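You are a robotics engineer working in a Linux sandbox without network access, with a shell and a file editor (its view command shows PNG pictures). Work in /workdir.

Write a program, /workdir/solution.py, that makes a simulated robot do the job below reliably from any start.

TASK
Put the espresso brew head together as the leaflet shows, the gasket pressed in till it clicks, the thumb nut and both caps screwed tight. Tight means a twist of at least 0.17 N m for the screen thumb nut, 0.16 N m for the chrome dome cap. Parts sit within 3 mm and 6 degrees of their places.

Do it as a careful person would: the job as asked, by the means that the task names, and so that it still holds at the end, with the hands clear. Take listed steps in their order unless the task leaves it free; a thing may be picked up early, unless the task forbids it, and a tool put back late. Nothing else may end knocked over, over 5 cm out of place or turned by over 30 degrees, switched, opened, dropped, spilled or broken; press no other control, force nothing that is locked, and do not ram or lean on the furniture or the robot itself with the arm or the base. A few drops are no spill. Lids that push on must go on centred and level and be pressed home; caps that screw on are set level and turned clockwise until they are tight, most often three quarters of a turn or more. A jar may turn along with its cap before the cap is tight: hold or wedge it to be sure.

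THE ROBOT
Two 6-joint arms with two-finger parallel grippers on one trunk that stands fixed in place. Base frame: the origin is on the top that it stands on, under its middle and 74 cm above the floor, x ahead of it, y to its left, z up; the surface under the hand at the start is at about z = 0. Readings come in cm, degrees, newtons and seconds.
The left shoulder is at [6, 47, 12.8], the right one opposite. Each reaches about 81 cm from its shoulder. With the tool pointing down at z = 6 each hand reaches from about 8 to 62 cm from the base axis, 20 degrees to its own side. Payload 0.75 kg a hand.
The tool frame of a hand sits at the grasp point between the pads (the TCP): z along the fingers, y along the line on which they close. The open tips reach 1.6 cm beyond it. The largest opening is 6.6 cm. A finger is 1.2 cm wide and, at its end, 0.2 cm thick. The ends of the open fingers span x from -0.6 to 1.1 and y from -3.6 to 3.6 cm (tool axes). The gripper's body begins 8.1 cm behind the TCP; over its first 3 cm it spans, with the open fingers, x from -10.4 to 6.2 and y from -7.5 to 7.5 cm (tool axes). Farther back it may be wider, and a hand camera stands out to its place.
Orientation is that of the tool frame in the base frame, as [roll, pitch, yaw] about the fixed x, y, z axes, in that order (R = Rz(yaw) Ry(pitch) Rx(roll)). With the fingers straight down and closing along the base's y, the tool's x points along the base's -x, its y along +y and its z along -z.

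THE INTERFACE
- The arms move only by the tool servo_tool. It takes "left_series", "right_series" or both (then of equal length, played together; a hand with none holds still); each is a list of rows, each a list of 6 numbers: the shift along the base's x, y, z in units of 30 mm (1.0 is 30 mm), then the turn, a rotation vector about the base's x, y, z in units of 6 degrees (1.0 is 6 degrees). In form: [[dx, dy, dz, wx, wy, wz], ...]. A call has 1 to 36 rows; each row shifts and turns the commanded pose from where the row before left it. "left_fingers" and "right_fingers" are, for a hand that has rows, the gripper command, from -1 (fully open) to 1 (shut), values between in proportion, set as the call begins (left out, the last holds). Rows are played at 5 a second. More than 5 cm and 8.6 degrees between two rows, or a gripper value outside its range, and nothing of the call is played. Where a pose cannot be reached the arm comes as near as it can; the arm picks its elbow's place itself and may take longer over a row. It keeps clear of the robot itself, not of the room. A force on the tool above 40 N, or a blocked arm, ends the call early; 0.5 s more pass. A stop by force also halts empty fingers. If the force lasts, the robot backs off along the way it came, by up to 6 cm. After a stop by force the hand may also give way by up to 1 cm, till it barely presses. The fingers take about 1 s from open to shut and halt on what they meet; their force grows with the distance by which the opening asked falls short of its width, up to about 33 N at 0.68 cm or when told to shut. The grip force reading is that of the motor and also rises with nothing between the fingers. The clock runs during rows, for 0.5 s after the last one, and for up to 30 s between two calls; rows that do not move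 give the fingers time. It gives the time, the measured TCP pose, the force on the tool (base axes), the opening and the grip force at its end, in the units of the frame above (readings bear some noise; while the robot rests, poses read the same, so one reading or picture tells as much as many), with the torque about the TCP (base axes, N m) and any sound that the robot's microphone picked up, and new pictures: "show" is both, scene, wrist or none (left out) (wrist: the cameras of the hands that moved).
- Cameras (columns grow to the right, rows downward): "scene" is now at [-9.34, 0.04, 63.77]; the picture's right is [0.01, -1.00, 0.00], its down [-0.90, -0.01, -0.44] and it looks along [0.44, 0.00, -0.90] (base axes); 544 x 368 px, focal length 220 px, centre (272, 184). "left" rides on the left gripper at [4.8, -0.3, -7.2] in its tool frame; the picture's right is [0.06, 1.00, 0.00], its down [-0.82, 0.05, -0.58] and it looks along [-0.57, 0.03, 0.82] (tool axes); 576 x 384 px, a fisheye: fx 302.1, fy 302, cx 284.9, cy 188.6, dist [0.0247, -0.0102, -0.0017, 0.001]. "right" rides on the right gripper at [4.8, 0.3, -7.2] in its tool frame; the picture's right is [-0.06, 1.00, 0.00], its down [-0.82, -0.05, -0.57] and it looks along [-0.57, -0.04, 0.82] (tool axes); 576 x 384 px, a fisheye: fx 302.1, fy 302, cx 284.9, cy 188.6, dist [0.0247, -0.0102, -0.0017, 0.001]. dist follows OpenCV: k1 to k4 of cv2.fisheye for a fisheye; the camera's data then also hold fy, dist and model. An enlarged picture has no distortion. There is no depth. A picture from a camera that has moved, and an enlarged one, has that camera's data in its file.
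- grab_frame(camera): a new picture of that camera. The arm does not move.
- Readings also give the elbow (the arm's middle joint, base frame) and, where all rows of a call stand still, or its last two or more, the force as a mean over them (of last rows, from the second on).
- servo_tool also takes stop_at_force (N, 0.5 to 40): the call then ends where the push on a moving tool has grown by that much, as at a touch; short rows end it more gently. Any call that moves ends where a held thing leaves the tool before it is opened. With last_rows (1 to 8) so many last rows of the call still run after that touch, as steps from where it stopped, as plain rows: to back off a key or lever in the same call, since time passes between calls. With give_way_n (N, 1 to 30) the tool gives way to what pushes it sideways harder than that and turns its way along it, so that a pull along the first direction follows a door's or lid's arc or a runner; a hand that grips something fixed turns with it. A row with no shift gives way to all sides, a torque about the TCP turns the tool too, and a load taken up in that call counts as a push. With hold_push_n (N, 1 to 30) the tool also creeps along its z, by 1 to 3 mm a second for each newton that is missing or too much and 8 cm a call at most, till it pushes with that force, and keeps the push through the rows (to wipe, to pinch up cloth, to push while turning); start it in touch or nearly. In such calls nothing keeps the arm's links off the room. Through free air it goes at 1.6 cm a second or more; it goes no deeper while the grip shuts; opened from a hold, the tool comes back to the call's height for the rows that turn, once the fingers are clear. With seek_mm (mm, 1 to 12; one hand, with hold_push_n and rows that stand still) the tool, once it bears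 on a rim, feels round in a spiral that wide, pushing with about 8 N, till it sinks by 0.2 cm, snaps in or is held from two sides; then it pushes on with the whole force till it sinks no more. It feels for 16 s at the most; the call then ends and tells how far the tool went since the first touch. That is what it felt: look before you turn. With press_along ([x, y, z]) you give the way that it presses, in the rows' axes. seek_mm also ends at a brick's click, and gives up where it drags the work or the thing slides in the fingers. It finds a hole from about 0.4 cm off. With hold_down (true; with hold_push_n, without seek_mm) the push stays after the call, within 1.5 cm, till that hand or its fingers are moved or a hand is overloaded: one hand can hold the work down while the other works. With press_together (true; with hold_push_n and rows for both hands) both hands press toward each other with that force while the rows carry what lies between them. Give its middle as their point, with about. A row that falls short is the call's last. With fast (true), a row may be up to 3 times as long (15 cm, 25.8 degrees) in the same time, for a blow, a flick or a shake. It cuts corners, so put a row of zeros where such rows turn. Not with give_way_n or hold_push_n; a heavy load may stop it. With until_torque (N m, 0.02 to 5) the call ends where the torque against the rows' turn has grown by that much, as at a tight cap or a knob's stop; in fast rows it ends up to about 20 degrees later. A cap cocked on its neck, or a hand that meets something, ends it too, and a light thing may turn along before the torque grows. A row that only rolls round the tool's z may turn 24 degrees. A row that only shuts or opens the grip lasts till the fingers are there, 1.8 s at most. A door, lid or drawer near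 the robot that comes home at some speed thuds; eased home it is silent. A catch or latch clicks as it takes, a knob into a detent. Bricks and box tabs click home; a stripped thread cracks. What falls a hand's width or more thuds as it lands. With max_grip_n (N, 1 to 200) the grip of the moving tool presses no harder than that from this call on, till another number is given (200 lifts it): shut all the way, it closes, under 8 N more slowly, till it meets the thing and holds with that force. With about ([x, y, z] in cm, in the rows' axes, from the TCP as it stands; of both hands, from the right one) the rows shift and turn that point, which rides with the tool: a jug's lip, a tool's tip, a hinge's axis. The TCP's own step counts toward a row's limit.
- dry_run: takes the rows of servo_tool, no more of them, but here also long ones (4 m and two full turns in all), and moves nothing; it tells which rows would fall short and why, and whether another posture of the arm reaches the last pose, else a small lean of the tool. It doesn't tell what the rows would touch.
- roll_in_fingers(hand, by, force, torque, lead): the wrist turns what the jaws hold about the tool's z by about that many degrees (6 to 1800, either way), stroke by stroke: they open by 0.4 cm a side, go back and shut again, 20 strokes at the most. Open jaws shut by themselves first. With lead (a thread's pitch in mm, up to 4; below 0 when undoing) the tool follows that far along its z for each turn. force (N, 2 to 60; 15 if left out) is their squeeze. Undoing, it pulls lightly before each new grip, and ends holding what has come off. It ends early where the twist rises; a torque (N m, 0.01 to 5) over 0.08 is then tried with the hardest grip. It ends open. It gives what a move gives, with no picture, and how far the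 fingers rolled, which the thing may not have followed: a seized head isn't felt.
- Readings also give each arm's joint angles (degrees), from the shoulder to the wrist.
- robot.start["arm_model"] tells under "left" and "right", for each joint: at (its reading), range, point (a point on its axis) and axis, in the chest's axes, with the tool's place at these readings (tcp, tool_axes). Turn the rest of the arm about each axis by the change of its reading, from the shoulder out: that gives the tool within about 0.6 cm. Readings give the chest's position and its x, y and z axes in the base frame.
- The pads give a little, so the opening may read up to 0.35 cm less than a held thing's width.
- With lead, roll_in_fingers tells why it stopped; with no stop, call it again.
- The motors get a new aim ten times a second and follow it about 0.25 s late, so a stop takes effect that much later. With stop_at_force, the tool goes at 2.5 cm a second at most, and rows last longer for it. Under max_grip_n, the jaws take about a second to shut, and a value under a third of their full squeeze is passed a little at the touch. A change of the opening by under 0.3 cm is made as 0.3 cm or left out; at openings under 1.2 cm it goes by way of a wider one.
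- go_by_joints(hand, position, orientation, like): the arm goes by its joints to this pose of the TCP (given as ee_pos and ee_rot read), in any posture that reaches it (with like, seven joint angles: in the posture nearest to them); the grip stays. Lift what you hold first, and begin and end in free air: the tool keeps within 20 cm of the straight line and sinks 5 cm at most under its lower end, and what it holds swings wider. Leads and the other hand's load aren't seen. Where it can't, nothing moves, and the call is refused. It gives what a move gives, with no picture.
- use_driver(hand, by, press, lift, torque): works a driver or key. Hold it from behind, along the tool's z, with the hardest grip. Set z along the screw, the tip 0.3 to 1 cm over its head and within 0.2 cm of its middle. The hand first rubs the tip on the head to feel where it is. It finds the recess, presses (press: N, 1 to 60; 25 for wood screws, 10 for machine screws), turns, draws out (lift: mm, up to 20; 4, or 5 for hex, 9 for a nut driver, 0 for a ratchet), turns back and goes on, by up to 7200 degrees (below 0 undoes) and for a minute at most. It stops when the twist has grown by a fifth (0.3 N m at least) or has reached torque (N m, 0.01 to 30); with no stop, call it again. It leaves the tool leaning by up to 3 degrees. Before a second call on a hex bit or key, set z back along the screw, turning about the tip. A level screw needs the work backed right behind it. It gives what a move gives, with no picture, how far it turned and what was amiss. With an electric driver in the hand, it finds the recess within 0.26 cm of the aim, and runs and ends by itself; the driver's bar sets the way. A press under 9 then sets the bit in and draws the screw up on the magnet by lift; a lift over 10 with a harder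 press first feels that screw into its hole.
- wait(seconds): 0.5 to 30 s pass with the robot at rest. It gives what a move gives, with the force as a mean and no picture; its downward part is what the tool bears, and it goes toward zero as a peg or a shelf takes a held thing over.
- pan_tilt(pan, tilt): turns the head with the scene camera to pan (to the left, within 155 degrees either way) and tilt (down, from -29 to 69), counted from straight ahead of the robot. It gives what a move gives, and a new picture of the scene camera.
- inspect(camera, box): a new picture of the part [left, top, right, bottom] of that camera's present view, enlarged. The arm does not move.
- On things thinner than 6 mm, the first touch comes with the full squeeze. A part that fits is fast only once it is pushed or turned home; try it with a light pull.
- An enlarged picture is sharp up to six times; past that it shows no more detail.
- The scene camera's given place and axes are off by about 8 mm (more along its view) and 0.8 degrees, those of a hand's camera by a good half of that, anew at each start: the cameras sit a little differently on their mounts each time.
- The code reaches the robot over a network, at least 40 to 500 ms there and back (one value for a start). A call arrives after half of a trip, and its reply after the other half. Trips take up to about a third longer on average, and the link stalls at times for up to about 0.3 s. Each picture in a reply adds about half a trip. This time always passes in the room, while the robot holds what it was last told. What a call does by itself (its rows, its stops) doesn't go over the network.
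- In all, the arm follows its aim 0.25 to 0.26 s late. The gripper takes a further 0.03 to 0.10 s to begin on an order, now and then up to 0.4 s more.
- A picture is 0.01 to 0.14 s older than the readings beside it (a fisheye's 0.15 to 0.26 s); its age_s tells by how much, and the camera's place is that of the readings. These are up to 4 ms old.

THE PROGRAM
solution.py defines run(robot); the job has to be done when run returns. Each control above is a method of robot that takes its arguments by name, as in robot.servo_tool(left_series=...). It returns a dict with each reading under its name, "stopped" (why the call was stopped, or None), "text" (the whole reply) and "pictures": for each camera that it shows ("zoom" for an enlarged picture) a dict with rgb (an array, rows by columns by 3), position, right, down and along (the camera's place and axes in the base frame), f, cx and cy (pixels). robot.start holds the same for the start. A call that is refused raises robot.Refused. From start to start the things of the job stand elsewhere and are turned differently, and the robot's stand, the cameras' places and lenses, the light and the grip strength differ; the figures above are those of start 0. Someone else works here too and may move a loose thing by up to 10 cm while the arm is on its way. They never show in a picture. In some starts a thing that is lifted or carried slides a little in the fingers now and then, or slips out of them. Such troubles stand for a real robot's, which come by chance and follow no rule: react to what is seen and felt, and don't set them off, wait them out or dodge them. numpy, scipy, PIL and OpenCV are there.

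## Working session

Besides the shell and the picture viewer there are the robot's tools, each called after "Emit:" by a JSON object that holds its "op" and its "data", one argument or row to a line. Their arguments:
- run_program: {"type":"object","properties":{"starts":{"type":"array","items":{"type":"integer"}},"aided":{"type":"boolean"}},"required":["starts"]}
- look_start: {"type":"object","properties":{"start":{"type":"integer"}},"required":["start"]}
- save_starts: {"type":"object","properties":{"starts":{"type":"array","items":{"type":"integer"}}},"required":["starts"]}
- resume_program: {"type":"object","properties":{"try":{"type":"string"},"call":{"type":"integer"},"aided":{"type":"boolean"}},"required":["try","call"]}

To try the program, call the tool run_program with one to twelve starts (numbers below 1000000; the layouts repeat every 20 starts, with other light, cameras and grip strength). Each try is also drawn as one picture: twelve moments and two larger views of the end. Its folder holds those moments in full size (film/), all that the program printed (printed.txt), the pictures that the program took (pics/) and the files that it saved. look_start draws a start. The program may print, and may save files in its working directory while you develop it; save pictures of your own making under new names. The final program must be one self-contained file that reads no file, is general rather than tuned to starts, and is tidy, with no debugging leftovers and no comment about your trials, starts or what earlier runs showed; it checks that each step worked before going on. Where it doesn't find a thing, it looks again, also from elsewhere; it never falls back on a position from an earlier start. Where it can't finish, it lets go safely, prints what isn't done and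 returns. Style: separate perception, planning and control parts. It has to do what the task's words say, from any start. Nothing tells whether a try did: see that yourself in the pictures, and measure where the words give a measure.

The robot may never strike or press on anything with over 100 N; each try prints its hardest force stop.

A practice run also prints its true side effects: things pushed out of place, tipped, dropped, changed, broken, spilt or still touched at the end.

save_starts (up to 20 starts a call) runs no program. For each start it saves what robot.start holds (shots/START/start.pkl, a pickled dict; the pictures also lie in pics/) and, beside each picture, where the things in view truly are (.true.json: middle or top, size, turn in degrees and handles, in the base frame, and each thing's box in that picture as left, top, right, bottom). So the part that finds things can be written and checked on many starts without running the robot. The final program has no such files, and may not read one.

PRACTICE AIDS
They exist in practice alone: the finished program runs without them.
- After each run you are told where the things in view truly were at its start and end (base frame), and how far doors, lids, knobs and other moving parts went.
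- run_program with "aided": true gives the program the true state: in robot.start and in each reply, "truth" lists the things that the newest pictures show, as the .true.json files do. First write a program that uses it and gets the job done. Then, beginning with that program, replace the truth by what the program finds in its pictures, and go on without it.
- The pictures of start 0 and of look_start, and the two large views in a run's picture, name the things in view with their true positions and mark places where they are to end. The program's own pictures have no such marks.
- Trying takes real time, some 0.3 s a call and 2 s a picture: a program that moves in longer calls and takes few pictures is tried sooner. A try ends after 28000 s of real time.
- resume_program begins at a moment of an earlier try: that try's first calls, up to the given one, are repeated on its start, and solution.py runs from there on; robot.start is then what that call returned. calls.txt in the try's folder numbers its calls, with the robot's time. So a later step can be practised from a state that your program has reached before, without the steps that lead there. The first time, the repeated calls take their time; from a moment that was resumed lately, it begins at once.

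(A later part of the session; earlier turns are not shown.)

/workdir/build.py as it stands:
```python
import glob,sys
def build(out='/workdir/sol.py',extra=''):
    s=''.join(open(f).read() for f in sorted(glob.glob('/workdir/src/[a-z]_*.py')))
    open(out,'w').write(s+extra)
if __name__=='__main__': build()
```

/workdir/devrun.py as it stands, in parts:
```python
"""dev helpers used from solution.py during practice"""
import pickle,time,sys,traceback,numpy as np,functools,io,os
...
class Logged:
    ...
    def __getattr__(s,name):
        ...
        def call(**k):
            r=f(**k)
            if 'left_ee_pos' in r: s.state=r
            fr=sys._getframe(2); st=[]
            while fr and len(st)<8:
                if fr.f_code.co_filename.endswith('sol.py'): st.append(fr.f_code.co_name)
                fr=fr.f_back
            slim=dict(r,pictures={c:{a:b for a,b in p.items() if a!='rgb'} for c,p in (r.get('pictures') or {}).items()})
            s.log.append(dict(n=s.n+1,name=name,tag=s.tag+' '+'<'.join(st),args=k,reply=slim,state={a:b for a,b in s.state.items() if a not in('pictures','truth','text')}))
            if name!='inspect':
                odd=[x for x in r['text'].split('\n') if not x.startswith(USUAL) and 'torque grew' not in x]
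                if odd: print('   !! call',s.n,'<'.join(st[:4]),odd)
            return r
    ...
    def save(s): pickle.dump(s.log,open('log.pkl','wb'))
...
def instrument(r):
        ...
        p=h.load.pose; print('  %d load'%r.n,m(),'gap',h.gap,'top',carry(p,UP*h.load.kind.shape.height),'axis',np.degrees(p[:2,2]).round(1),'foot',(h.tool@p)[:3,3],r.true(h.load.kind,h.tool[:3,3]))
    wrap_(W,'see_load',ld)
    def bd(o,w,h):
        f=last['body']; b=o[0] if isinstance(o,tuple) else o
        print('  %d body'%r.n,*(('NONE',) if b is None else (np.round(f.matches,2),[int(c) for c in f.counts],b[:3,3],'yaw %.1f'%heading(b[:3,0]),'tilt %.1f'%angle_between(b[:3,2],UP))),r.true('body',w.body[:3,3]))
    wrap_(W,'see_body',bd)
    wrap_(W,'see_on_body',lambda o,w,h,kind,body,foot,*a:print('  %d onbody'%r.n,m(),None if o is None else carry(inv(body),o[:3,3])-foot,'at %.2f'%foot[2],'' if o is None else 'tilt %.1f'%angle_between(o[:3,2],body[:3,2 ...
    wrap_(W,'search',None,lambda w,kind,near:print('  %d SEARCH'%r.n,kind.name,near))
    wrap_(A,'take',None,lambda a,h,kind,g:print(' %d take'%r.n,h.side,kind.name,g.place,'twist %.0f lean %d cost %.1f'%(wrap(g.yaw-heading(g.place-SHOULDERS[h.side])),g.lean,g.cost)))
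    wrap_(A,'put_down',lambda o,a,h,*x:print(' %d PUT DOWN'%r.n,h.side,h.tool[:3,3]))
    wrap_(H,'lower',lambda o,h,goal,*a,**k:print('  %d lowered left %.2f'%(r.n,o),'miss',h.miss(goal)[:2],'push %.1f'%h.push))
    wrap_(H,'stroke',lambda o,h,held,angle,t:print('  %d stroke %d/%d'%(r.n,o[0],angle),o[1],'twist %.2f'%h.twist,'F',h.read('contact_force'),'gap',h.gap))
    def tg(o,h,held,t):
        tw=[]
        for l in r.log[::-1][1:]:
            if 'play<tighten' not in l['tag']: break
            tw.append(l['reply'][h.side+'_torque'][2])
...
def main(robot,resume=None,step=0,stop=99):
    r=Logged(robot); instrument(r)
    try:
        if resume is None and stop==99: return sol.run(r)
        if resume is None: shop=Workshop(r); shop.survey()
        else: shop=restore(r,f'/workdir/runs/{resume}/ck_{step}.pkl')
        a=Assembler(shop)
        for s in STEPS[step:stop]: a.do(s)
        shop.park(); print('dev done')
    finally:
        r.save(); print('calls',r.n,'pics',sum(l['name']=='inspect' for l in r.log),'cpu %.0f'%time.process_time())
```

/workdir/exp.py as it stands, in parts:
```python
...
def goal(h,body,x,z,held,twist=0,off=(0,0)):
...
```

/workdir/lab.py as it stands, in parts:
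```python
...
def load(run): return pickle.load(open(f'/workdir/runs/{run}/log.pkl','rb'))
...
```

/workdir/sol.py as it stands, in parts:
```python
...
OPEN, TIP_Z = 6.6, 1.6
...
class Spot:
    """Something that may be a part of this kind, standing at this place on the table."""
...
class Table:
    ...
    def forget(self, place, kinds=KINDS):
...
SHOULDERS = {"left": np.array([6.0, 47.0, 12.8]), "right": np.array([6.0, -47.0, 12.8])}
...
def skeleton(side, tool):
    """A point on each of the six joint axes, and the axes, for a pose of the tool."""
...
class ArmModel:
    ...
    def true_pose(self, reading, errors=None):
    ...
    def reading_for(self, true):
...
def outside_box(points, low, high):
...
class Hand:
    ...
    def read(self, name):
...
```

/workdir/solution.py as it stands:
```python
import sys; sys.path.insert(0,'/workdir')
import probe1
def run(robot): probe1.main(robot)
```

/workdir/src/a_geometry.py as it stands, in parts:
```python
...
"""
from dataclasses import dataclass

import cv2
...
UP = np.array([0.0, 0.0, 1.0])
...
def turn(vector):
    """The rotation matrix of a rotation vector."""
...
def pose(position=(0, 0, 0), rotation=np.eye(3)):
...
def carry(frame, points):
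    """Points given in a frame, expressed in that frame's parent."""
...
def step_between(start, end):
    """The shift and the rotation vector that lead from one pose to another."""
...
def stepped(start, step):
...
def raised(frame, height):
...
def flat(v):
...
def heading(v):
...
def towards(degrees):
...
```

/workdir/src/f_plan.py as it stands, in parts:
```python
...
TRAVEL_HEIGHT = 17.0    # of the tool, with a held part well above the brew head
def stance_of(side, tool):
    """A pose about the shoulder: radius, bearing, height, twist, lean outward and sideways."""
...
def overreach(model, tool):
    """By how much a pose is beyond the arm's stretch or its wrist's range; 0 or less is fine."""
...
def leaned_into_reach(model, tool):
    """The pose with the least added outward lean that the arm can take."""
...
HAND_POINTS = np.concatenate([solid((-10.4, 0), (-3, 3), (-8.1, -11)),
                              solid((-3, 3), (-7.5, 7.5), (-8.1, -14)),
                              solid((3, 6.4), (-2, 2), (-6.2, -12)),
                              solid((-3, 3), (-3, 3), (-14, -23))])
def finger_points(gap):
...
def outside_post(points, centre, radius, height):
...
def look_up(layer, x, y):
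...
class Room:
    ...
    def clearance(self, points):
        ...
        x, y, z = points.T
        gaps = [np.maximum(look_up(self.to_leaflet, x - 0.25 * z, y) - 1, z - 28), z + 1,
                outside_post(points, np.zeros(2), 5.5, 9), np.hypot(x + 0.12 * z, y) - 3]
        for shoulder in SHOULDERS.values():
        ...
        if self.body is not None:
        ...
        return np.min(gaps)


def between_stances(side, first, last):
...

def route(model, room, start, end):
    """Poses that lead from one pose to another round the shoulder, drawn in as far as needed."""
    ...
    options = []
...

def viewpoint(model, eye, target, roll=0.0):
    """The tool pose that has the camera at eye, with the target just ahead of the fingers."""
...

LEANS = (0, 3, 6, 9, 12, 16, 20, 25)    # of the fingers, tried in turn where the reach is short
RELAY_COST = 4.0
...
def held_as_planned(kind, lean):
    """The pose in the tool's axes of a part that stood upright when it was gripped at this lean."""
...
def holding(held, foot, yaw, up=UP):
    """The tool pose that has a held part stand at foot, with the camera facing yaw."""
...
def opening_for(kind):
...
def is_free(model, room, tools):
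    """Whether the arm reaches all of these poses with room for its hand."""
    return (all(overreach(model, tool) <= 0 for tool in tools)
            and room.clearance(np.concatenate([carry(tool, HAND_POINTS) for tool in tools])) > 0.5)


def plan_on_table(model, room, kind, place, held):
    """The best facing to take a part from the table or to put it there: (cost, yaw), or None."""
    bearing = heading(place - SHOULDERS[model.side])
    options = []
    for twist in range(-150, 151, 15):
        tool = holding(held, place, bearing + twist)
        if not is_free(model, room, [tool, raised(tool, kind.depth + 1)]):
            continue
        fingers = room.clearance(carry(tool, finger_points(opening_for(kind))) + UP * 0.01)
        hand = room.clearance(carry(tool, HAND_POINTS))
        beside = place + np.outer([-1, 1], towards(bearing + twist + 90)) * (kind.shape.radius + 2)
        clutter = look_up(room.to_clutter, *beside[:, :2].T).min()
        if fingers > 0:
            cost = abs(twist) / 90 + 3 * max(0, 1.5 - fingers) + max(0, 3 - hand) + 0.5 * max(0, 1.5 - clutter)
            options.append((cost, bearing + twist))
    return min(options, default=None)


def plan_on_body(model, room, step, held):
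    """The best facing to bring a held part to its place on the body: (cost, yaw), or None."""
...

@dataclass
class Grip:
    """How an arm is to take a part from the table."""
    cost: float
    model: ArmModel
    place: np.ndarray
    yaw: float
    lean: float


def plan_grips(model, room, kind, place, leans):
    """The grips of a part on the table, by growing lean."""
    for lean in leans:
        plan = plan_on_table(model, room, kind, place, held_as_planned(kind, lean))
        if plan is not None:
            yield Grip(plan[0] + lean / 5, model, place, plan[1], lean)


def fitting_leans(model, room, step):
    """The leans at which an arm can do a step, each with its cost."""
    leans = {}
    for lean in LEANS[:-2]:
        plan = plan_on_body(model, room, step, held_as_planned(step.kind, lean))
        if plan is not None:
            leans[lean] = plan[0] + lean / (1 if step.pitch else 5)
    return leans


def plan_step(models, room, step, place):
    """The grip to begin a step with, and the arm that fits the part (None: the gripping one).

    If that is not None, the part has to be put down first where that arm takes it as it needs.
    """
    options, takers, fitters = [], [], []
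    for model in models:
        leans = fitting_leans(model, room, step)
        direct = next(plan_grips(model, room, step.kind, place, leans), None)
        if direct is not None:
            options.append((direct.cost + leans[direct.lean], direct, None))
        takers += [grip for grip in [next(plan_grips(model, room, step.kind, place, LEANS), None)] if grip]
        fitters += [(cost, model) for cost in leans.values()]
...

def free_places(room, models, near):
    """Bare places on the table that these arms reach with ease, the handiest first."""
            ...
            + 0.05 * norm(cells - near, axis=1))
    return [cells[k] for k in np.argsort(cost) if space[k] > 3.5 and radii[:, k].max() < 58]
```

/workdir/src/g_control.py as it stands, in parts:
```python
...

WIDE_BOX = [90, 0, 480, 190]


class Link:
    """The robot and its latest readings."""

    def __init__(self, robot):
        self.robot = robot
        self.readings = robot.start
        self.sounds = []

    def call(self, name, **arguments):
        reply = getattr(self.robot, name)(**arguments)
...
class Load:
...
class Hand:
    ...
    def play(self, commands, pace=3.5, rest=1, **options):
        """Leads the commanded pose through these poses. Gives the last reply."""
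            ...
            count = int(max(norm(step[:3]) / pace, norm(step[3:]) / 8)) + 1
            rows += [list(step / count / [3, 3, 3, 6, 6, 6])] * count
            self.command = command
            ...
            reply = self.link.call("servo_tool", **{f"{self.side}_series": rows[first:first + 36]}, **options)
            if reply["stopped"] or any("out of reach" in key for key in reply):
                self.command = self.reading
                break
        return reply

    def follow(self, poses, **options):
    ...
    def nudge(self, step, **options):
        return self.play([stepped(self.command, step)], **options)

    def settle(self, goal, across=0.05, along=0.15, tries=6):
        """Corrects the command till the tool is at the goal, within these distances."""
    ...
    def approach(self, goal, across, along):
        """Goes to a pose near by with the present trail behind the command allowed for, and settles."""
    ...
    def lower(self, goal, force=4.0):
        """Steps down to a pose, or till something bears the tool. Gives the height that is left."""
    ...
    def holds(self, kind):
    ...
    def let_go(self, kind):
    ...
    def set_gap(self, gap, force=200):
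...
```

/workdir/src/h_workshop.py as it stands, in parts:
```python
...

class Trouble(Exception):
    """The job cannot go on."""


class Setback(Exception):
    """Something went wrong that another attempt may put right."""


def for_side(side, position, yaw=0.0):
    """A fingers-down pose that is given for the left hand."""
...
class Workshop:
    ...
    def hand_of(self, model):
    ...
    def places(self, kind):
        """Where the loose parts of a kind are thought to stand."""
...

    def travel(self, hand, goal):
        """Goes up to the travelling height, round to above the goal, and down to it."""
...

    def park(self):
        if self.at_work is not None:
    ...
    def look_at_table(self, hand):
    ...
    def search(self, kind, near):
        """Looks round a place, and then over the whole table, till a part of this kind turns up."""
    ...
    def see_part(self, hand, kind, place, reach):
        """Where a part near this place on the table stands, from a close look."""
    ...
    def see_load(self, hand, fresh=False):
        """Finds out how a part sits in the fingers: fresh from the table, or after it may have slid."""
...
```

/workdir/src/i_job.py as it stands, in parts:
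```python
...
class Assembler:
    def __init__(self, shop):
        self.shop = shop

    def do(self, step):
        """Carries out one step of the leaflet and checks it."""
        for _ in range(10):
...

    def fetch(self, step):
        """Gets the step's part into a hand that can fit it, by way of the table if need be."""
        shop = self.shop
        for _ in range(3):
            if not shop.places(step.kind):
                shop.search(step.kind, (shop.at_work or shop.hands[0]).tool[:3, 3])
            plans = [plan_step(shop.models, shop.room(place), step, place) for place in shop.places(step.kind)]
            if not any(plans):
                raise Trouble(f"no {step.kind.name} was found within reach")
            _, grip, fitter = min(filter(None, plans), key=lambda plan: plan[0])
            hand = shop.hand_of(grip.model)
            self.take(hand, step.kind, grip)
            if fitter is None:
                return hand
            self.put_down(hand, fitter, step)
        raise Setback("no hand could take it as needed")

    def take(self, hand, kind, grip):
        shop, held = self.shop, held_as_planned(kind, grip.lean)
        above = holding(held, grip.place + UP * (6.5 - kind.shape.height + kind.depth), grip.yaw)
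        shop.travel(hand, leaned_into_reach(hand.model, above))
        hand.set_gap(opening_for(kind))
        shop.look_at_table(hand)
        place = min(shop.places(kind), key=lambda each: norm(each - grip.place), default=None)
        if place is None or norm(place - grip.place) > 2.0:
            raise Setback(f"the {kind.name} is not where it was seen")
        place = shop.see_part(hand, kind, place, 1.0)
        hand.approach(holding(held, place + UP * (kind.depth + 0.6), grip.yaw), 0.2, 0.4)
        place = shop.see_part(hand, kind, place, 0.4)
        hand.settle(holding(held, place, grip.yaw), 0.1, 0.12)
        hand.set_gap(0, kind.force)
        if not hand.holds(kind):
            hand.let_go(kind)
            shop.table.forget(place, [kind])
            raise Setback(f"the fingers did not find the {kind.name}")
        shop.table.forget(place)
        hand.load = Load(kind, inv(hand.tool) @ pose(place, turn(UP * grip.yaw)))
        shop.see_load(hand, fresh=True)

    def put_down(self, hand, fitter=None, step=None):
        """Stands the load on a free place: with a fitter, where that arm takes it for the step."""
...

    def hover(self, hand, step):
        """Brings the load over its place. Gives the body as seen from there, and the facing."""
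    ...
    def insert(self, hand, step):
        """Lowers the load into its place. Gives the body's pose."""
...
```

View /workdir/tmp/a.png

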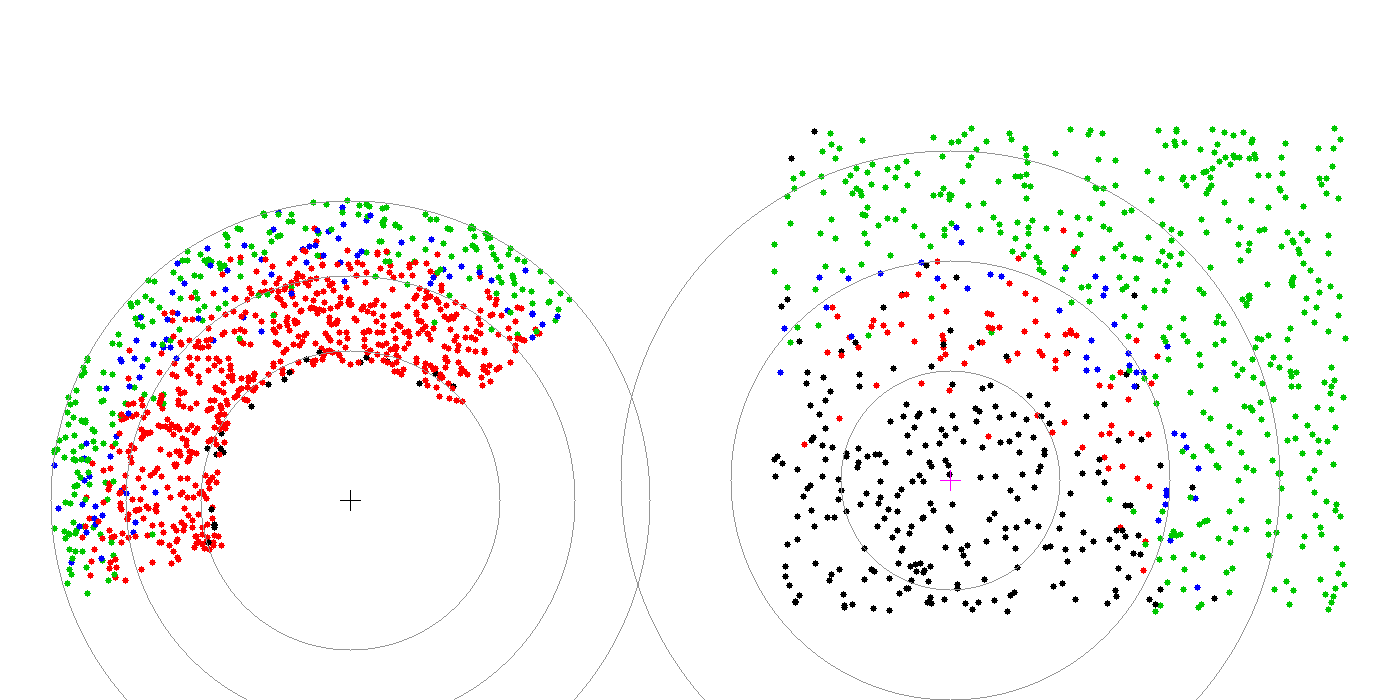

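```bash
cd /workdir && cat > w3.py <<'E'
from lab import *
from scipy.optimize import minimize
D=pickle.load(open('tmp/dry.pkl','rb'))
def data(which):
    P=[];Y=[]
    for near,ps,f,why in D:
        if near!=which or 'joint' in why or 'stretched' in why: continue
        if f is None: P+= [ps[-1],ps[-4],ps[-8],ps[-12]]; Y+=[0]*4
        elif f>0: P+=[ps[f],ps[f-1]]; Y+=[1,0]
    return np.array(P),np.array(Y)
def fit(f,x0,P,Y):
    def loss(x):
        g=f(x,P)*np.where(Y,-1,1); return np.log1p(np.exp(-g/0.2)).sum()
    best=None
    for k in range(4):
        r=minimize(loss,(x0 if best is None else best.x)+(k>0)*np.random.randn(len(x0))*0.5,method='BFGS')
        if best is None or r.fun<best.fun: best=r
    g=f(best.x,P); print(best.x,'loss %.0f'%best.fun,'wrong',((g<0)!=Y).sum(),'of',len(Y),'worst',g[Y==1].max(),g[Y==0].min()); return best.x
P,Y=data(True)
def pts(P,a,b,n=6): return P[:,None,:3,3]-np.linspace(a,b,n)[None,:,None]*P[:,None,:3,2]
def f1(x,P):
    q=pts(P,x[0],20)-[6,-47,0]
    return outside_box(q,(-x[1],-x[2],-9),(x[1],x[2],x[3])).min(1)-x[4]
def f2(x,P):
    q=pts(P,x[0],20)-[6,-47,0]
    return outside_box(np.stack([norm(q[...,:2],axis=-1),q[...,2]],-1),(-9,-9),(x[1],x[2])).min(1)-x[3]
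fit(f1,[4,10,10,6,5],P,Y); fit(f2,[4,10,6,5],P,Y)
def f3(x,P):
    q=pts(P,x[0],20)-[6,-47,0]
    return outside_box(np.stack([norm(q[...,:2]-x[4:6],axis=-1),q[...,2]],-1),(-9,-9),(x[1],x[2])).min(1)-x[3]
fit(f3,[4,10,6,5,0,0],P,Y)
P,Y=data(False)
def f4(x,P):
    w=pts(P,20,20,1)[:,0]; e=np.array([skeleton('right',p)[0][2] for p in P]) if not hasattr(f4,'e') else f4.e; f4.e=e
    q=pts(P,x[0],20,8); fa=np.linspace(w,e,8).transpose(1,0,2)
    d=lambda q:np.hypot(q[...,0]-x[1]+x[2]*0.1*q[...,2],q[...,1]).min(1)
    return np.minimum(d(q)-x[3],d(fa)-x[4])
fit(f4,[4,0,1.2,9,7],P,Y)
E
python3 w3.py
```

```text
[ 3.73  1.53  1.27  0.59 16.23] loss 2430 wrong 647 of 2504 worst 2.1636790366879026 -3.696570198826011
[3.32 8.62 5.69 7.96] loss 2172 wrong 584 of 2504 worst 3.5407148405806357 -3.2997581988919764
[ 3.24  9.2   5.68  7.86 -0.49 -0.47] loss 2149 wrong 569 of 2504 worst 3.5778266772254135 -3.146412168106438
[5.58 3.62 4.07 9.08 3.23] loss 1347 wrong 245 of 2442 worst 4.669027092159318 -3.3522455658540293
```

```bash
cd /workdir && cat > w4.py <<'E'
exec(open('w3.py').read().split("P,Y=data(True)")[0])
P,Y=data(True)
def sph(P,h):
    c=np.array([[a,s*b,d] for a,b,d,_ in h for s in(-1,1)]); r=np.repeat(h[:,3],2)
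    return P[:,None,:3,3]+np.einsum('nij,kj->nki',P[:,:3,:3],c),r
def f(x,P):
    q,r=sph(P,x[5:].reshape(-1,4)); q=q-[6,-47,0]
    return (outside_box(q,(-20,-x[1],-9),(x[0],x[1],x[2]))-r).min(1)
def g(x,P):
    q,r=sph(P,x[5:].reshape(-1,4)); q=q-[6,-47,0]
    return (outside_box(np.stack([norm(q[...,:2]-x[3:5],axis=-1),q[...,2]],-1),(-9,-9),(x[0],x[2]))-r).min(1)
def h(x,P):
    q,r=sph(P,x[5:].reshape(-1,4)); q=q-[6,-47,0]
    return (np.minimum(outside_box(q,(-20,-x[1],-9),(x[0],x[1],x[2])),outside_box(np.stack([norm(q[...,:2],axis=-1),q[...,2]],-1),(-9,-9),(x[3],x[4])))-r).min(1)
x0=[10,10,5,0,0, 0,3,0,3, 0,4,-5,4, 0,5,-10,5]
fit(f,x0,P,Y); fit(g,x0,P,Y); x0[3:5]=8,9; fit(h,x0,P,Y)
E
time python3 w4.py
```

```text
[  2.61   2.24   3.37   0.43   0.09   0.1    4.11  -3.21  11.17   4.47   2.93   2.99   4.79  -0.8    0.   -15.46  17.86] loss 1285 wrong 481 of 2504 worst 2.1021668451648763 -1.4761238436998614
[  8.96   9.7    6.65  -0.1   -0.24   0.13   3.09  -0.7    4.03  -0.     3.88  -4.75   5.33  -0.52  -0.   -14.29  10.75] loss 1213 wrong 369 of 2504 worst 3.963536931384219 -1.140726553404205
[  2.55   2.65  11.73   9.25   6.99   0.19   3.21  -1.3    3.85  -0.05   3.77  -5.47   5.06  -0.57  -0.   -13.34   9.58] loss 859 wrong 350 of 2504 worst 2.05725118412978 -1.0469595218233358
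real	2m6.733s
user	2m5.496s
sys	0m0.104s
```

```bash
cd /workdir && mkdir -p tmp/bk && cp -r src tmp/bk/src_029 && python3 - <<'E'
def sub(f,a,b,n=1):
    s=open(f).read(); assert s.count(a)>=1,(f,a); open(f,'w').write(s.replace(a,b))
F='src/f_plan.py'
sub('src/a_geometry.py','from dataclasses import dataclass\n','import heapq\nfrom dataclasses import dataclass, replace\nfrom itertools import islice\n')
sub(F,"""        gaps = [np.maximum(look_up(self.to_leaflet, x - 0.25 * z, y) - 1, z - 28), z + 1,
                outside_post(points, np.zeros(2), 5.5, 9), np.hypot(x + 0.12 * z, y) - 3]""",
"""        gaps = [np.maximum(look_up(self.to_leaflet, x - 0.25 * z, y) - 1, z - 28),
                outside_post(points, np.zeros(2), 5.5, 9), np.hypot(x + 0.12 * z, y) - 3]""")
sub(F,"""    return (all(overreach(model, tool) <= 0 for tool in tools)
            and room.clearance(np.concatenate([carry(tool, HAND_POINTS) for tool in tools])) > 0.5)""",
"""    points = np.concatenate([carry(tool, HAND_POINTS) for tool in tools])
    return (min(room.clearance(points), points[:, 2].min()) > 0.5
            and all(overreach(model, tool) <= 0 for tool in tools))""")
a=open(F).read()
i=a.index('def route(');j=a.index('def viewpoint(')
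a=a[:i]+'''def routes(model, room, start, end):
    """Ways from one pose to another round the shoulder, drawn in more or less; the best first."""
    first, last = stance_of(model.side, start), stance_of(model.side, end)
    points = np.concatenate([HAND_POINTS, finger_points(OPEN), [UP * 5]])
    options = []
    for limit in (99, 46, 38, 30):
        inner = [np.r_[np.clip(stance[0], 20, limit), stance[1:]] for stance in (first, last)]
        corners = [first, *inner, last]
        poses = [tool for a, b in zip(corners, corners[1:]) for tool in between_stances(model.side, a, b)]
        clearance = room.clearance(np.concatenate([carry(tool, points) for tool in [start, *poses]]))
        options.append((min(clearance, 3.0) + 0.01 * limit, poses))
    for _, poses in sorted(options, key=lambda option: -option[0]):
        yield [leaned_into_reach(model, tool) for tool in poses[:-1]] + [end]


'''+a[j:]
a=a.replace("LEANS = (0, 3, 6, 9, 12, 16, 20, 25)    # of the fingers, tried in turn where the reach is short",
"# Leans of the fingers, tried in turn where an arm has to reach far out or close in.\nLEANS = (0, 3, 6, -8, 9, 12, -14, 16, 20, -20, 25, -26, -32)")
i=a.index('def plan_on_table(');j=a.index('def plan_on_body(')
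a=a[:i]+'''def plan_on_table(model, room, kind, place, held):
    """The facings at which a part can be taken from the table or put there, as (cost, yaw)."""
    bearing = heading(place - SHOULDERS[model.side])
    options = []
    for twist in range(-150, 151, 15):
        tool = holding(held, place, bearing + twist)
        fingers = room.clearance(carry(tool, finger_points(opening_for(kind))))
        if fingers > 0 and is_free(model, room, [tool, raised(tool, kind.depth + 1)]):
            hand = room.clearance(carry(tool, HAND_POINTS))
            beside = place + np.outer([-1, 1], towards(bearing + twist + 90)) * (kind.shape.radius + 2)
            clutter = look_up(room.to_clutter, *beside[:, :2].T).min()
            cost = 3 * max(0, 1.5 - fingers) + max(0, 3 - hand) + 0.5 * max(0, 1.5 - clutter)
            options.append((cost + abs(twist) / 90, bearing + twist))
    return sorted(options)


'''+a[j:]
i=a.index('@dataclass\nclass Grip:');j=a.index('def free_places(')
a=a[:i]+'''@dataclass
class Grip:
    """How an arm is to take a part from the table."""
    cost: float
    model: ArmModel
    kind: Kind
    place: np.ndarray
    yaw: float
    lean: float
    fitter: ArmModel = None     # the arm that it has to be put down for, if it cannot be fitted so

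    def tool(self, place=None):
        place = self.place if place is None else place
        return holding(held_as_planned(self.kind, self.lean), place, self.yaw)


def plan_grips(model, room, kind, place, leans):
    """The grips of a part on the table, the better ones first. leans gives the cost of each."""
    for lean, extra in leans.items():
        for cost, yaw in plan_on_table(model, room, kind, place, held_as_planned(kind, lean))[:3]:
            yield Grip(cost + extra + abs(lean) / 5, model, kind, place, yaw, lean)


def fitting_leans(model, room, step):
    """The leans at which an arm can do a step, each with its cost."""
    leans = {}
    for lean in (lean for lean in LEANS if abs(lean) <= 16):
        plan = plan_on_body(model, room, step, held_as_planned(step.kind, lean))
        if plan is not None:
            leans[lean] = plan[0] + abs(lean) / (1 if step.pitch else 5)
    return leans


def plan_step(models, room, step, place):
    """The grips that a step can begin with, the better ones first."""
    leans = {model: fitting_leans(model, room, step) for model in models}
    fitter = min(models, key=lambda model: min(leans[model].values(), default=np.inf))
    if not leans[fitter]:
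        return ()
    relay = dict.fromkeys(LEANS, RELAY_COST + min(leans[fitter].values()))
    direct = [plan_grips(model, room, step.kind, place, leans[model]) for model in models]
    relayed = [(replace(grip, fitter=fitter) for grip in plan_grips(model, room, step.kind, place, relay))
               for model in models]
    return best_first(direct + relayed)


def best_first(plans):
    return heapq.merge(*plans, key=lambda plan: plan.cost)


'''+a[j:]
a=a.replace("""    return [cells[k] for k in np.argsort(cost) if space[k] > 3.5 and radii[:, k].max() < 58]""",
"""    usable = (space > 3.5) & (radii.max(0) < 58) & (radii.min(0) > 20) & (cells[:, 0] > 4)
    return [cells[k] for k in np.argsort(cost) if usable[k]]""")
open(F,'w').write(a)

G='src/g_control.py'
sub(G,'''WIDE_BOX = [90, 0, 480, 190]

''','''WIDE_BOX = [90, 0, 480, 190]
ROW_UNITS = np.array([3, 3, 3, 6, 6, 6])


class Trouble(Exception):
    """The job cannot go on."""


class Setback(Exception):
    """Something went wrong that another attempt may put right."""

''')
sub(G,"rows += [list(step / count / [3, 3, 3, 6, 6, 6])] * count","rows += [list(step / count / ROW_UNITS)] * count")
sub(G,'''            if reply["stopped"] or any("out of reach" in key for key in reply):
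                self.command = self.reading
                break
        return reply
''','''            if reply["stopped"] or "out of reach" in reply["text"]:
                self.command = self.reading
                break
        return reply

    def would_clear(self, poses):
        """Whether the robot would let the arm through these poses, clear of its own body."""
        poses = poses[::-(len(poses) // 36 + 1)][::-1]
        commands = [self.command] + [self.model.reading_for(tool) for tool in poses]
        rows = [list(step_between(a, b) / ROW_UNITS) for a, b in zip(commands, commands[1:])]
        return "would meet" not in self.link.call("dry_run", **{f"{self.side}_series": rows})["text"]
''')
sub(G,'''        return self.play([stepped(self.command, step)], **options)
''','''        reply = self.play([stepped(self.command, step)], **options)
        if "out of reach" in reply["text"] and step[2] < 0.5:
            raise Setback("the arm does not get there")
        return reply
''')
H='src/h_workshop.py'
sub(H,'''class Trouble(Exception):
    """The job cannot go on."""


class Setback(Exception):
    """Something went wrong that another attempt may put right."""


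''','')
a=open(H).read()
i=a.index('    def travel(');j=a.index('    def park(')
a=a[:i]+'''    def way_to(self, hand, goal, beyond=()):
        """Poses up to the travelling height, round to above a goal and down to it; or None.

        The arm has to be free to go on from there through the poses beyond.
        """
        if self.at_work is not hand:
            self.park()
        here = hand.model.true_pose(hand.command)
        up, over = (leaned_into_reach(hand.model, raised(tool, max(0, TRAVEL_HEIGHT - tool[2, 3])))
                    for tool in (here, goal))
        for route in islice(routes(hand.model, self.room(), up, over), 1 if goal[0, 3] > 15 else 4):
            if hand.would_clear([up, *route, goal, *beyond]):
                return [up, *route, goal]
        return None

    def can_work_at(self, hand, tool):
        """Whether a hand gets to a pose, with some room to move there."""
        around = [pose(0.6 * towards(yaw) - 0.3 * UP) @ tool for yaw in (0, 90, 180, 270)]
        return self.way_to(hand, tool, around) is not None

    def travel(self, hand, goal):
        shift = step_between(hand.tool, goal)
        near = self.at_work is hand and norm(shift[:2]) < 1.0 and norm(shift[3:]) < 20
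        way = [goal] if near else self.way_to(hand, goal)
        if way is None:
            raise Setback("the robot is in its own way")
        self.at_work = hand
        hand.follow(way, rest=2)

'''+a[j:]
open(H,'w').write(a)

J='src/i_job.py'
a=open(J).read()
i=a.index('    def fetch(');j=a.index('    def hover(')
a=a[:i]+'''    def fetch(self, step):
        """Gets the step's part into a hand that can fit it, by way of the table if need be."""
        shop = self.shop
        for _ in range(3):
            if not shop.places(step.kind):
                shop.search(step.kind, (shop.at_work or shop.hands[0]).tool[:3, 3])
            grips = best_first(plan_step(shop.models, shop.room(place), step, place)
                               for place in shop.places(step.kind))
            grip = next(filter(self.is_promising, grips), None)
            if grip is None:
                raise Trouble(f"no {step.kind.name} was found within reach")
            hand = shop.hand_of(grip.model)
            self.take(hand, grip)
            if grip.fitter is None:
                return hand
            self.put_down(hand, grip.fitter, step)
        raise Setback("no hand could take it as needed")

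    def is_promising(self, grip):
        """Whether the robot lets an arm take this grip, and it has not failed twice."""
        steps = [step_between(tool, grip.tool()) for tool in self.tried]
        return (sum(norm(step[:3]) < 1.5 and norm(step[3:]) < 10 for step in steps) < 2
                and self.shop.can_work_at(self.shop.hand_of(grip.model), grip.tool()))

    def take(self, hand, grip):
        shop, kind = self.shop, grip.kind
        self.tried.append(grip.tool())
        shop.travel(hand, leaned_into_reach(hand.model, raised(grip.tool(), 6.5 - kind.shape.height + kind.depth)))
        hand.set_gap(opening_for(kind))
        shop.look_at_table(hand)
        place = min(shop.places(kind), key=lambda each: norm(each - grip.place), default=None)
        if place is None or norm(place - grip.place) > 2.0:
            raise Setback(f"the {kind.name} is not where it was seen")
        place = shop.see_part(hand, kind, place, 1.0)
        hand.approach(raised(grip.tool(place), kind.depth + 0.6), 0.2, 0.4)
        place = shop.see_part(hand, kind, place, 0.4)
        hand.settle(grip.tool(place), 0.1, 0.12)
        hand.set_gap(0, kind.force)
        if not hand.holds(kind):
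            hand.let_go(kind)
            shop.table.forget(place, [kind])
            raise Setback(f"the fingers did not find the {kind.name}")
        shop.table.forget(place)
        hand.load = Load(kind, inv(hand.tool) @ pose(place, turn(UP * grip.yaw)))
        shop.see_load(hand, fresh=True)

    def put_down(self, hand, fitter=None, step=None):
        """Stands the load on a free place: with a fitter, where that arm takes it for the step."""
        shop, kind, room = self.shop, hand.load.kind, self.shop.room()
        leans = fitting_leans(fitter, room, step) if fitter else {}
        for place in free_places(room, {hand.model, fitter or hand.model}, flat(hand.tool[:3, 3]))[:30]:
            plans = plan_on_table(hand.model, room, kind, place, hand.load.pose)
            if (plans and (not fitter or any(plan_grips(fitter, room, kind, place, leans)))
                    and shop.can_work_at(hand, holding(hand.load.pose, place, plans[0][1]))):
                break
        else:
            raise Trouble(f"there is no free place for the {kind.name}")
        yaw = plans[0][1]
        shop.travel(hand, leaned_into_reach(hand.model, holding(hand.load.pose, place + UP * 3, yaw)))
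        shop.see_load(hand)
        hand.approach(holding(hand.load.pose, place + UP * 0.8, yaw), 0.3, 0.3)
        if hand.lower(holding(hand.load.pose, place - UP * 0.6, yaw), 3.0) > 1.2:
            raise Setback(f"the {kind.name} did not get down to the table")
        shop.table.spots.append(Spot(kind, flat((hand.tool @ hand.load.pose)[:3, 3]), 1.0, 25.0))
        hand.let_go(kind)

    def empty_hands(self):
        for hand in self.shop.hands * 3:
            if hand.load is not None:
                try:
                    self.put_down(hand)
                except Setback as setback:
                    print(setback)

'''+a[j:]
a=a.replace("""        self.shop = shop

""","""        self.shop = shop
        self.tried = []     # the tool's poses in the grips so far

""")
open(J,'w').write(a)
D='devrun.py'
sub(D,"""lambda a,h,kind,g:print(' %d take'%r.n,h.side,kind.name,g.place,""","""lambda a,h,g:print(' %d take'%r.n,h.side,g.kind.name,g.place,'RELAY' if g.fitter else '',""")
sub(D,"""            if name!='inspect':
                odd=""","""            if name=='dry_run':
                if 'in reach' not in r['text']: print('   dry',s.n,'<'.join(st[:5]),r['text'][:130].split('short:')[-1])
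            elif name!='inspect':
                odd=""")
open('solution.py','w').write("""import sys; sys.path.insert(0,'/workdir')
import devrun
def run(robot): devrun.main(robot)
""")
sub(D,"""        r.save(); print('calls'""","""        r.save(); print(' '*1500+'calls'""")
E
python3 build.py && python3 -c "import devrun"
```

```text
(no output)
```

```bash
cd /workdir && python3 - <<'E'
def sub(f,a,b,n=1):
    s=open(f).read(); assert s.count(a)>=1,(f,a); open(f,'w').write(s.replace(a,b))
sub('src/h_workshop.py',"islice(routes(hand.model, self.room(), up, over), 1 if goal[0, 3] > 15 else 4)","routes(hand.model, self.room(), up, over)")
sub('src/a_geometry.py',"from itertools import islice\n","")
E
python3 build.py
```

```text
(no output)
```

Emit:
{"op": "run_program", "data": {
  "starts": [17,11,1,4,5,9,18,19,10,15],
  "aided": true
}}

```text
start 17: the program crashed; ended at 990 s after 543 calls; force stops 0; side effects: none; picture: runs/031_start17/film.png
truly, at the start (base frame, cm): brew head body middle [25.6, 3.2, 4.1], turned -29.0 degrees; brass diffuser middle [7.0, 17.6, 0.8], turned -66.0 degrees; shower screen middle [29.0, 20.6, 0.6], turned 105.0 degrees; brass valve pin middle [26.4, -15.6, 2.0], turned 80.0 degrees; valve spring middle [31.8, -22.8, 1.2], turned -41.0 degrees; blue jet filter middle [19.1, -44.9, 2.0], turned -31.0 degrees; group gasket middle [46.4, 32.9, 0.8], turned -62.0 degrees; screen thumb nut middle [9.5, 27.4, 0.7], turned 6.0 degrees; chrome dome cap middle [43.1, -27.4, 1.7], turned -158.0 degrees; chrome dome cap middle [36.2, -18.0, 1.7], turned -14.0 degrees; leaflet middle [56.9, 2.2, 13.3], turned -102.0 degrees
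truly, at the end (base frame, cm): brew head body middle [25.6, 3.1, 4.1], turned -29.0 degrees; brass diffuser middle [20.8, 5.8, 6.0], turned -47.0 degrees; shower screen middle [20.8, 5.8, 6.4], turned -133.0 degrees; brass valve pin middle [27.5, 2.1, 7.0], turned 90.0 degrees; valve spring middle [27.5, 2.1, 7.8], turned -16.0 degrees; blue jet filter middle [32.5, -0.7, 7.0], turned -24.0 degrees; group gasket middle [20.7, 5.8, 6.0], turned -113.0 degrees; screen thumb nut middle [20.7, 5.8, 7.7], turned -2.0 degrees; chrome dome cap middle [27.5, 2.1, 8.3], turned -94.0 degrees; chrome dome cap middle [36.2, -18.0, 1.7], turned -14.0 degrees; leaflet middle [56.9, 2.2, 13.3], turned -102.0 degrees
                                                                                                                                                                                                                                                                                                                                                                                                                                                                                                                                                                                                                                                                                                                                                                                                                                                                                                                                                                                                                                                                                                                                                                                                                                               calls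 543 pics 96 cpu 76
Traceback (most recent call last):
  File "solution.py", line 3, in run
    def run(robot): devrun.main(robot)
                    ~~~~~~~~~~~^^^^^^^
  File "/workdir/devrun.py", line 108, in main
    if resume is None and stop==99: return sol.run(r)
                                           ~~~~~~~^^^
  File "/workdir/sol.py", line 1775, in run
    assembler.do(step)
    ~~~~~~~~~~~~^^^^^^
  File "/workdir/devrun.py", line 66, in g
    try: out=f(*a,**k)
             ~^^^^^^^^
  File "/workdir/sol.py", line 1589, in do
    self.check_seat(hand, step)
    ~~~~~~~~~~~~~~~^^^^^^^^^^^^
  File "/workdir/sol.py", line 1700, in check_seat
    part = self.shop.see_on_body(hand, step.kind, body, step.foot(step.seat))
  File "/workdir/devrun.py", line 66, in g
    try: out=f(*a,**k)
             ~^^^^^^^^
  File "/workdir/sol.py", line 1551, in see_on_body
    guess = body @ pose(foot)
            ~~~~~^~~~~~~~~~~~
ValueError: matmul: Input operand 0 does not have enough dimensions (has 0, gufunc core with signature (n?,k),(k,m?)->(n?,m?) requires 1)

start 11: the program ran to its end; ended at 1112 s after 666 calls; force stops 0; side effects: none; picture: runs/031_start11/film.png
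truly, at the start (base frame, cm): brew head body middle [27.8, -0.7, 4.1], turned -2.0 degrees; brass diffuser middle [5.8, 21.6, 0.8], turned 27.0 degrees; shower screen middle [33.6, 32.6, 0.6], turned 30.0 degrees; brass valve pin middle [3.8, -14.7, 2.0], turned 13.0 degrees; valve spring middle [33.5, -44.2, 1.2], turned 122.0 degrees; blue jet filter middle [37.4, -13.9, 2.0], turned 141.0 degrees; group gasket middle [27.3, 12.7, 0.8], turned -135.0 degrees; screen thumb nut middle [11.5, 4.5, 0.7], turned 24.0 degrees; chrome dome cap middle [13.4, -21.5, 1.7], turned 108.0 degrees; chrome dome cap middle [32.9, -29.3, 1.7], turned -153.0 degrees; leaflet middle [57.5, -5.9, 13.3], turned -93.0 degrees
truly, at the end (base frame, cm): brew head body middle [27.8, -0.7, 4.1], turned -2.0 degrees; shower screen middle [22.3, -0.4, 6.4], turned 151.0 degrees; blue jet filter middle [35.8, -1.1, 7.0], turned 152.0 degrees; group gasket middle [22.3, -0.5, 6.0], turned -168.0 degrees; screen thumb nut middle [22.3, -0.5, 7.7], turned 7.0 degrees; chrome dome cap middle [30.0, -0.8, 8.3], turned 133.0 degrees; chrome dome cap middle [35.8, -1.0, 8.3], turned 176.0 degrees
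] at 7.03 tilt 1.6 T[35.8, -1.0] z[7.0, 10.3] tilt0
  612 stroke 272/273 False twist 0.08 F [-2.5, -2.8, 3.6] gap 3.07
  617 onbody 0.67 [ 0.05 -0.07 -0.11] at 6.92 tilt 1.0 T[35.8, -1.0] z[6.9, 10.2] tilt0
  623 stroke 272/273 False twist 0.02 F [-6.5, -9.6, 5.1] gap 3.07
  628 onbody 0.70 [ 0.   -0.05 -0.11] at 6.81 tilt 0.8 T[35.8, -1.0] z[6.8, 10.1] tilt0
  633 stroke 272/273 False twist 0.01 F [-2.0, -3.9, 3.2] gap 3.07
  638 onbody 0.64 [ 0.08  0.05 -0.12] at 6.69 tilt 1.6 T[35.8, -1.0] z[6.7, 10.0] tilt0
  643 stroke 82/273 True twist -0.18 F [1.3, 3.3, 2.2] gap 3.07
  647 onbody 0.70 [-0.05  0.22 -0.09] at 6.66 tilt 1.5 T[35.8, -1.0] z[6.6, 9.9] tilt0
  659 tighten True target 0.29 [0.2, 0.14, 0.22, 0.25, 0.3, 0.32] gap 3.11
  662 body [0.84 0.67] [144, 1230] [28.27 -0.68 -0.07] yaw -2.4 tilt 0.2 T[27.8, -0.7] z[0.0, 8.1] tilt0 yaw-2.0
  663 onbody 0.79 [ 0.01  0.01 -0.02] at 6.60 tilt 1.1 T[35.8, -1.0] z[6.6, 9.9] tilt0
The brew head is put together.
                                                                                                                                                                                                                                                                                                                                                                                                                                                                                                                                                                                                                                                                                                                                                                                                                                                                                                                                                                                                                                                                                                                                                                                                                                                                                                                                                                                                                                                                                  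                                                                          calls 666 pics 110 cpu 81

start 1: the program ran to its end; ended at 633 s after 340 calls; force stops 0; side effects: none; picture: runs/031_start1/film.png
truly, at the start (base frame, cm): brew head body middle [28.9, -9.1, 4.1], turned -23.0 degrees; brass diffuser middle [12.6, 12.3, 0.8], turned 28.0 degrees; shower screen middle [43.8, 7.7, 0.6], turned 149.0 degrees; brass valve pin middle [10.8, -33.9, 2.0], turned 17.0 degrees; valve spring middle [42.9, -23.8, 1.2], turned 167.0 degrees; blue jet filter middle [6.4, -11.6, 2.0], turned -175.0 degrees; group gasket middle [28.5, 30.6, 0.8], turned 39.0 degrees; screen thumb nut middle [29.9, 17.2, 0.7], turned -101.0 degrees; chrome dome cap middle [16.8, -25.2, 1.7], turned 174.0 degrees; chrome dome cap middle [27.9, -24.3, 1.7], turned -143.0 degrees; leaflet middle [59.9, -18.3, 13.3], turned -95.0 degrees
truly, at the end (base frame, cm): brew head body middle [28.5, -5.9, 4.1], turned -36.0 degrees; brass diffuser middle [24.1, -2.7, 6.0], turned 17.0 degrees; shower screen middle [24.1, -2.7, 6.4], turned -4.0 degrees; brass valve pin middle [10.8, -33.9, 2.0], turned 17.0 degrees; valve spring middle [42.9, -23.8, 1.2], turned 167.0 degrees; blue jet filter middle [6.4, -11.6, 2.0], turned -175.0 degrees; group gasket middle [24.1, -2.6, 6.0], turned 17.0 degrees; screen thumb nut middle [24.1, -2.6, 7.7], turned 39.0 degrees; chrome dome cap middle [16.8, -25.2, 1.7], turned 174.0 degrees; chrome dome cap middle [27.9, -24.3, 1.7], turned -143.0 degrees
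9] z[7.4, 8.8] tilt0
  283 stroke 181/182 False twist 0.05 F [3.3, -9.4, 7.3] gap 2.2
  287 onbody 0.76 [ 0.04  0.07 -0.17] at 7.32 tilt 0.8 T[23.9, -6.9] z[7.3, 8.7] tilt0
  293 stroke 0/0 False twist 0.05 F [4.7, -13.8, 7.6] gap 2.2
  297 onbody 0.77 [-0.02  0.06 -0.12] at 7.32 tilt 0.3 T[23.9, -6.9] z[7.3, 8.7] tilt0
  306 stroke 272/273 False twist 0.04 F [5.7, -16.4, 6.5] gap 2.2
  311 onbody 0.76 [-0.15 -0.   -0.1 ] at 7.24 tilt 0.4 T[23.8, -6.7] z[7.3, 8.7] tilt0
  319 stroke 273/273 False twist 0.04 F [0.1, -4.0, 3.5] gap 2.22
  324 onbody 0.72 [ 0.06  0.32 -0.08] at 7.17 tilt 0.8 T[23.8, -5.8] z[7.1, 8.5] tilt0
  333 stroke 272/273 False twist 0.05 F [4.1, -12.2, 0.6] gap 2.2
  338 onbody 0.20 None at 7.09  T[24.1, -2.6] z[7.0, 8.4] tilt0
Stopped at 'thumb nut on the stud': it is no longer on its thread.
Not done: thumb nut on the stud; pin into the middle port; spring over the pin; filter into the end port; cap on the middle port; cap on the end port
                                                                                                                                                                                                                                                                                                                                                                                                                                                                                                                                                                                                                                                                                                                                                                                                                                                                                                                                                                                                                                                                                                                                                                                                                                                                                                                                                                                                                                                                                 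                                                                           calls 340 pics 58 cpu 39

start 4: the program ran to its end; ended at 623 s after 385 calls; force stops 0; side effects: none; picture: runs/031_start4/film.png
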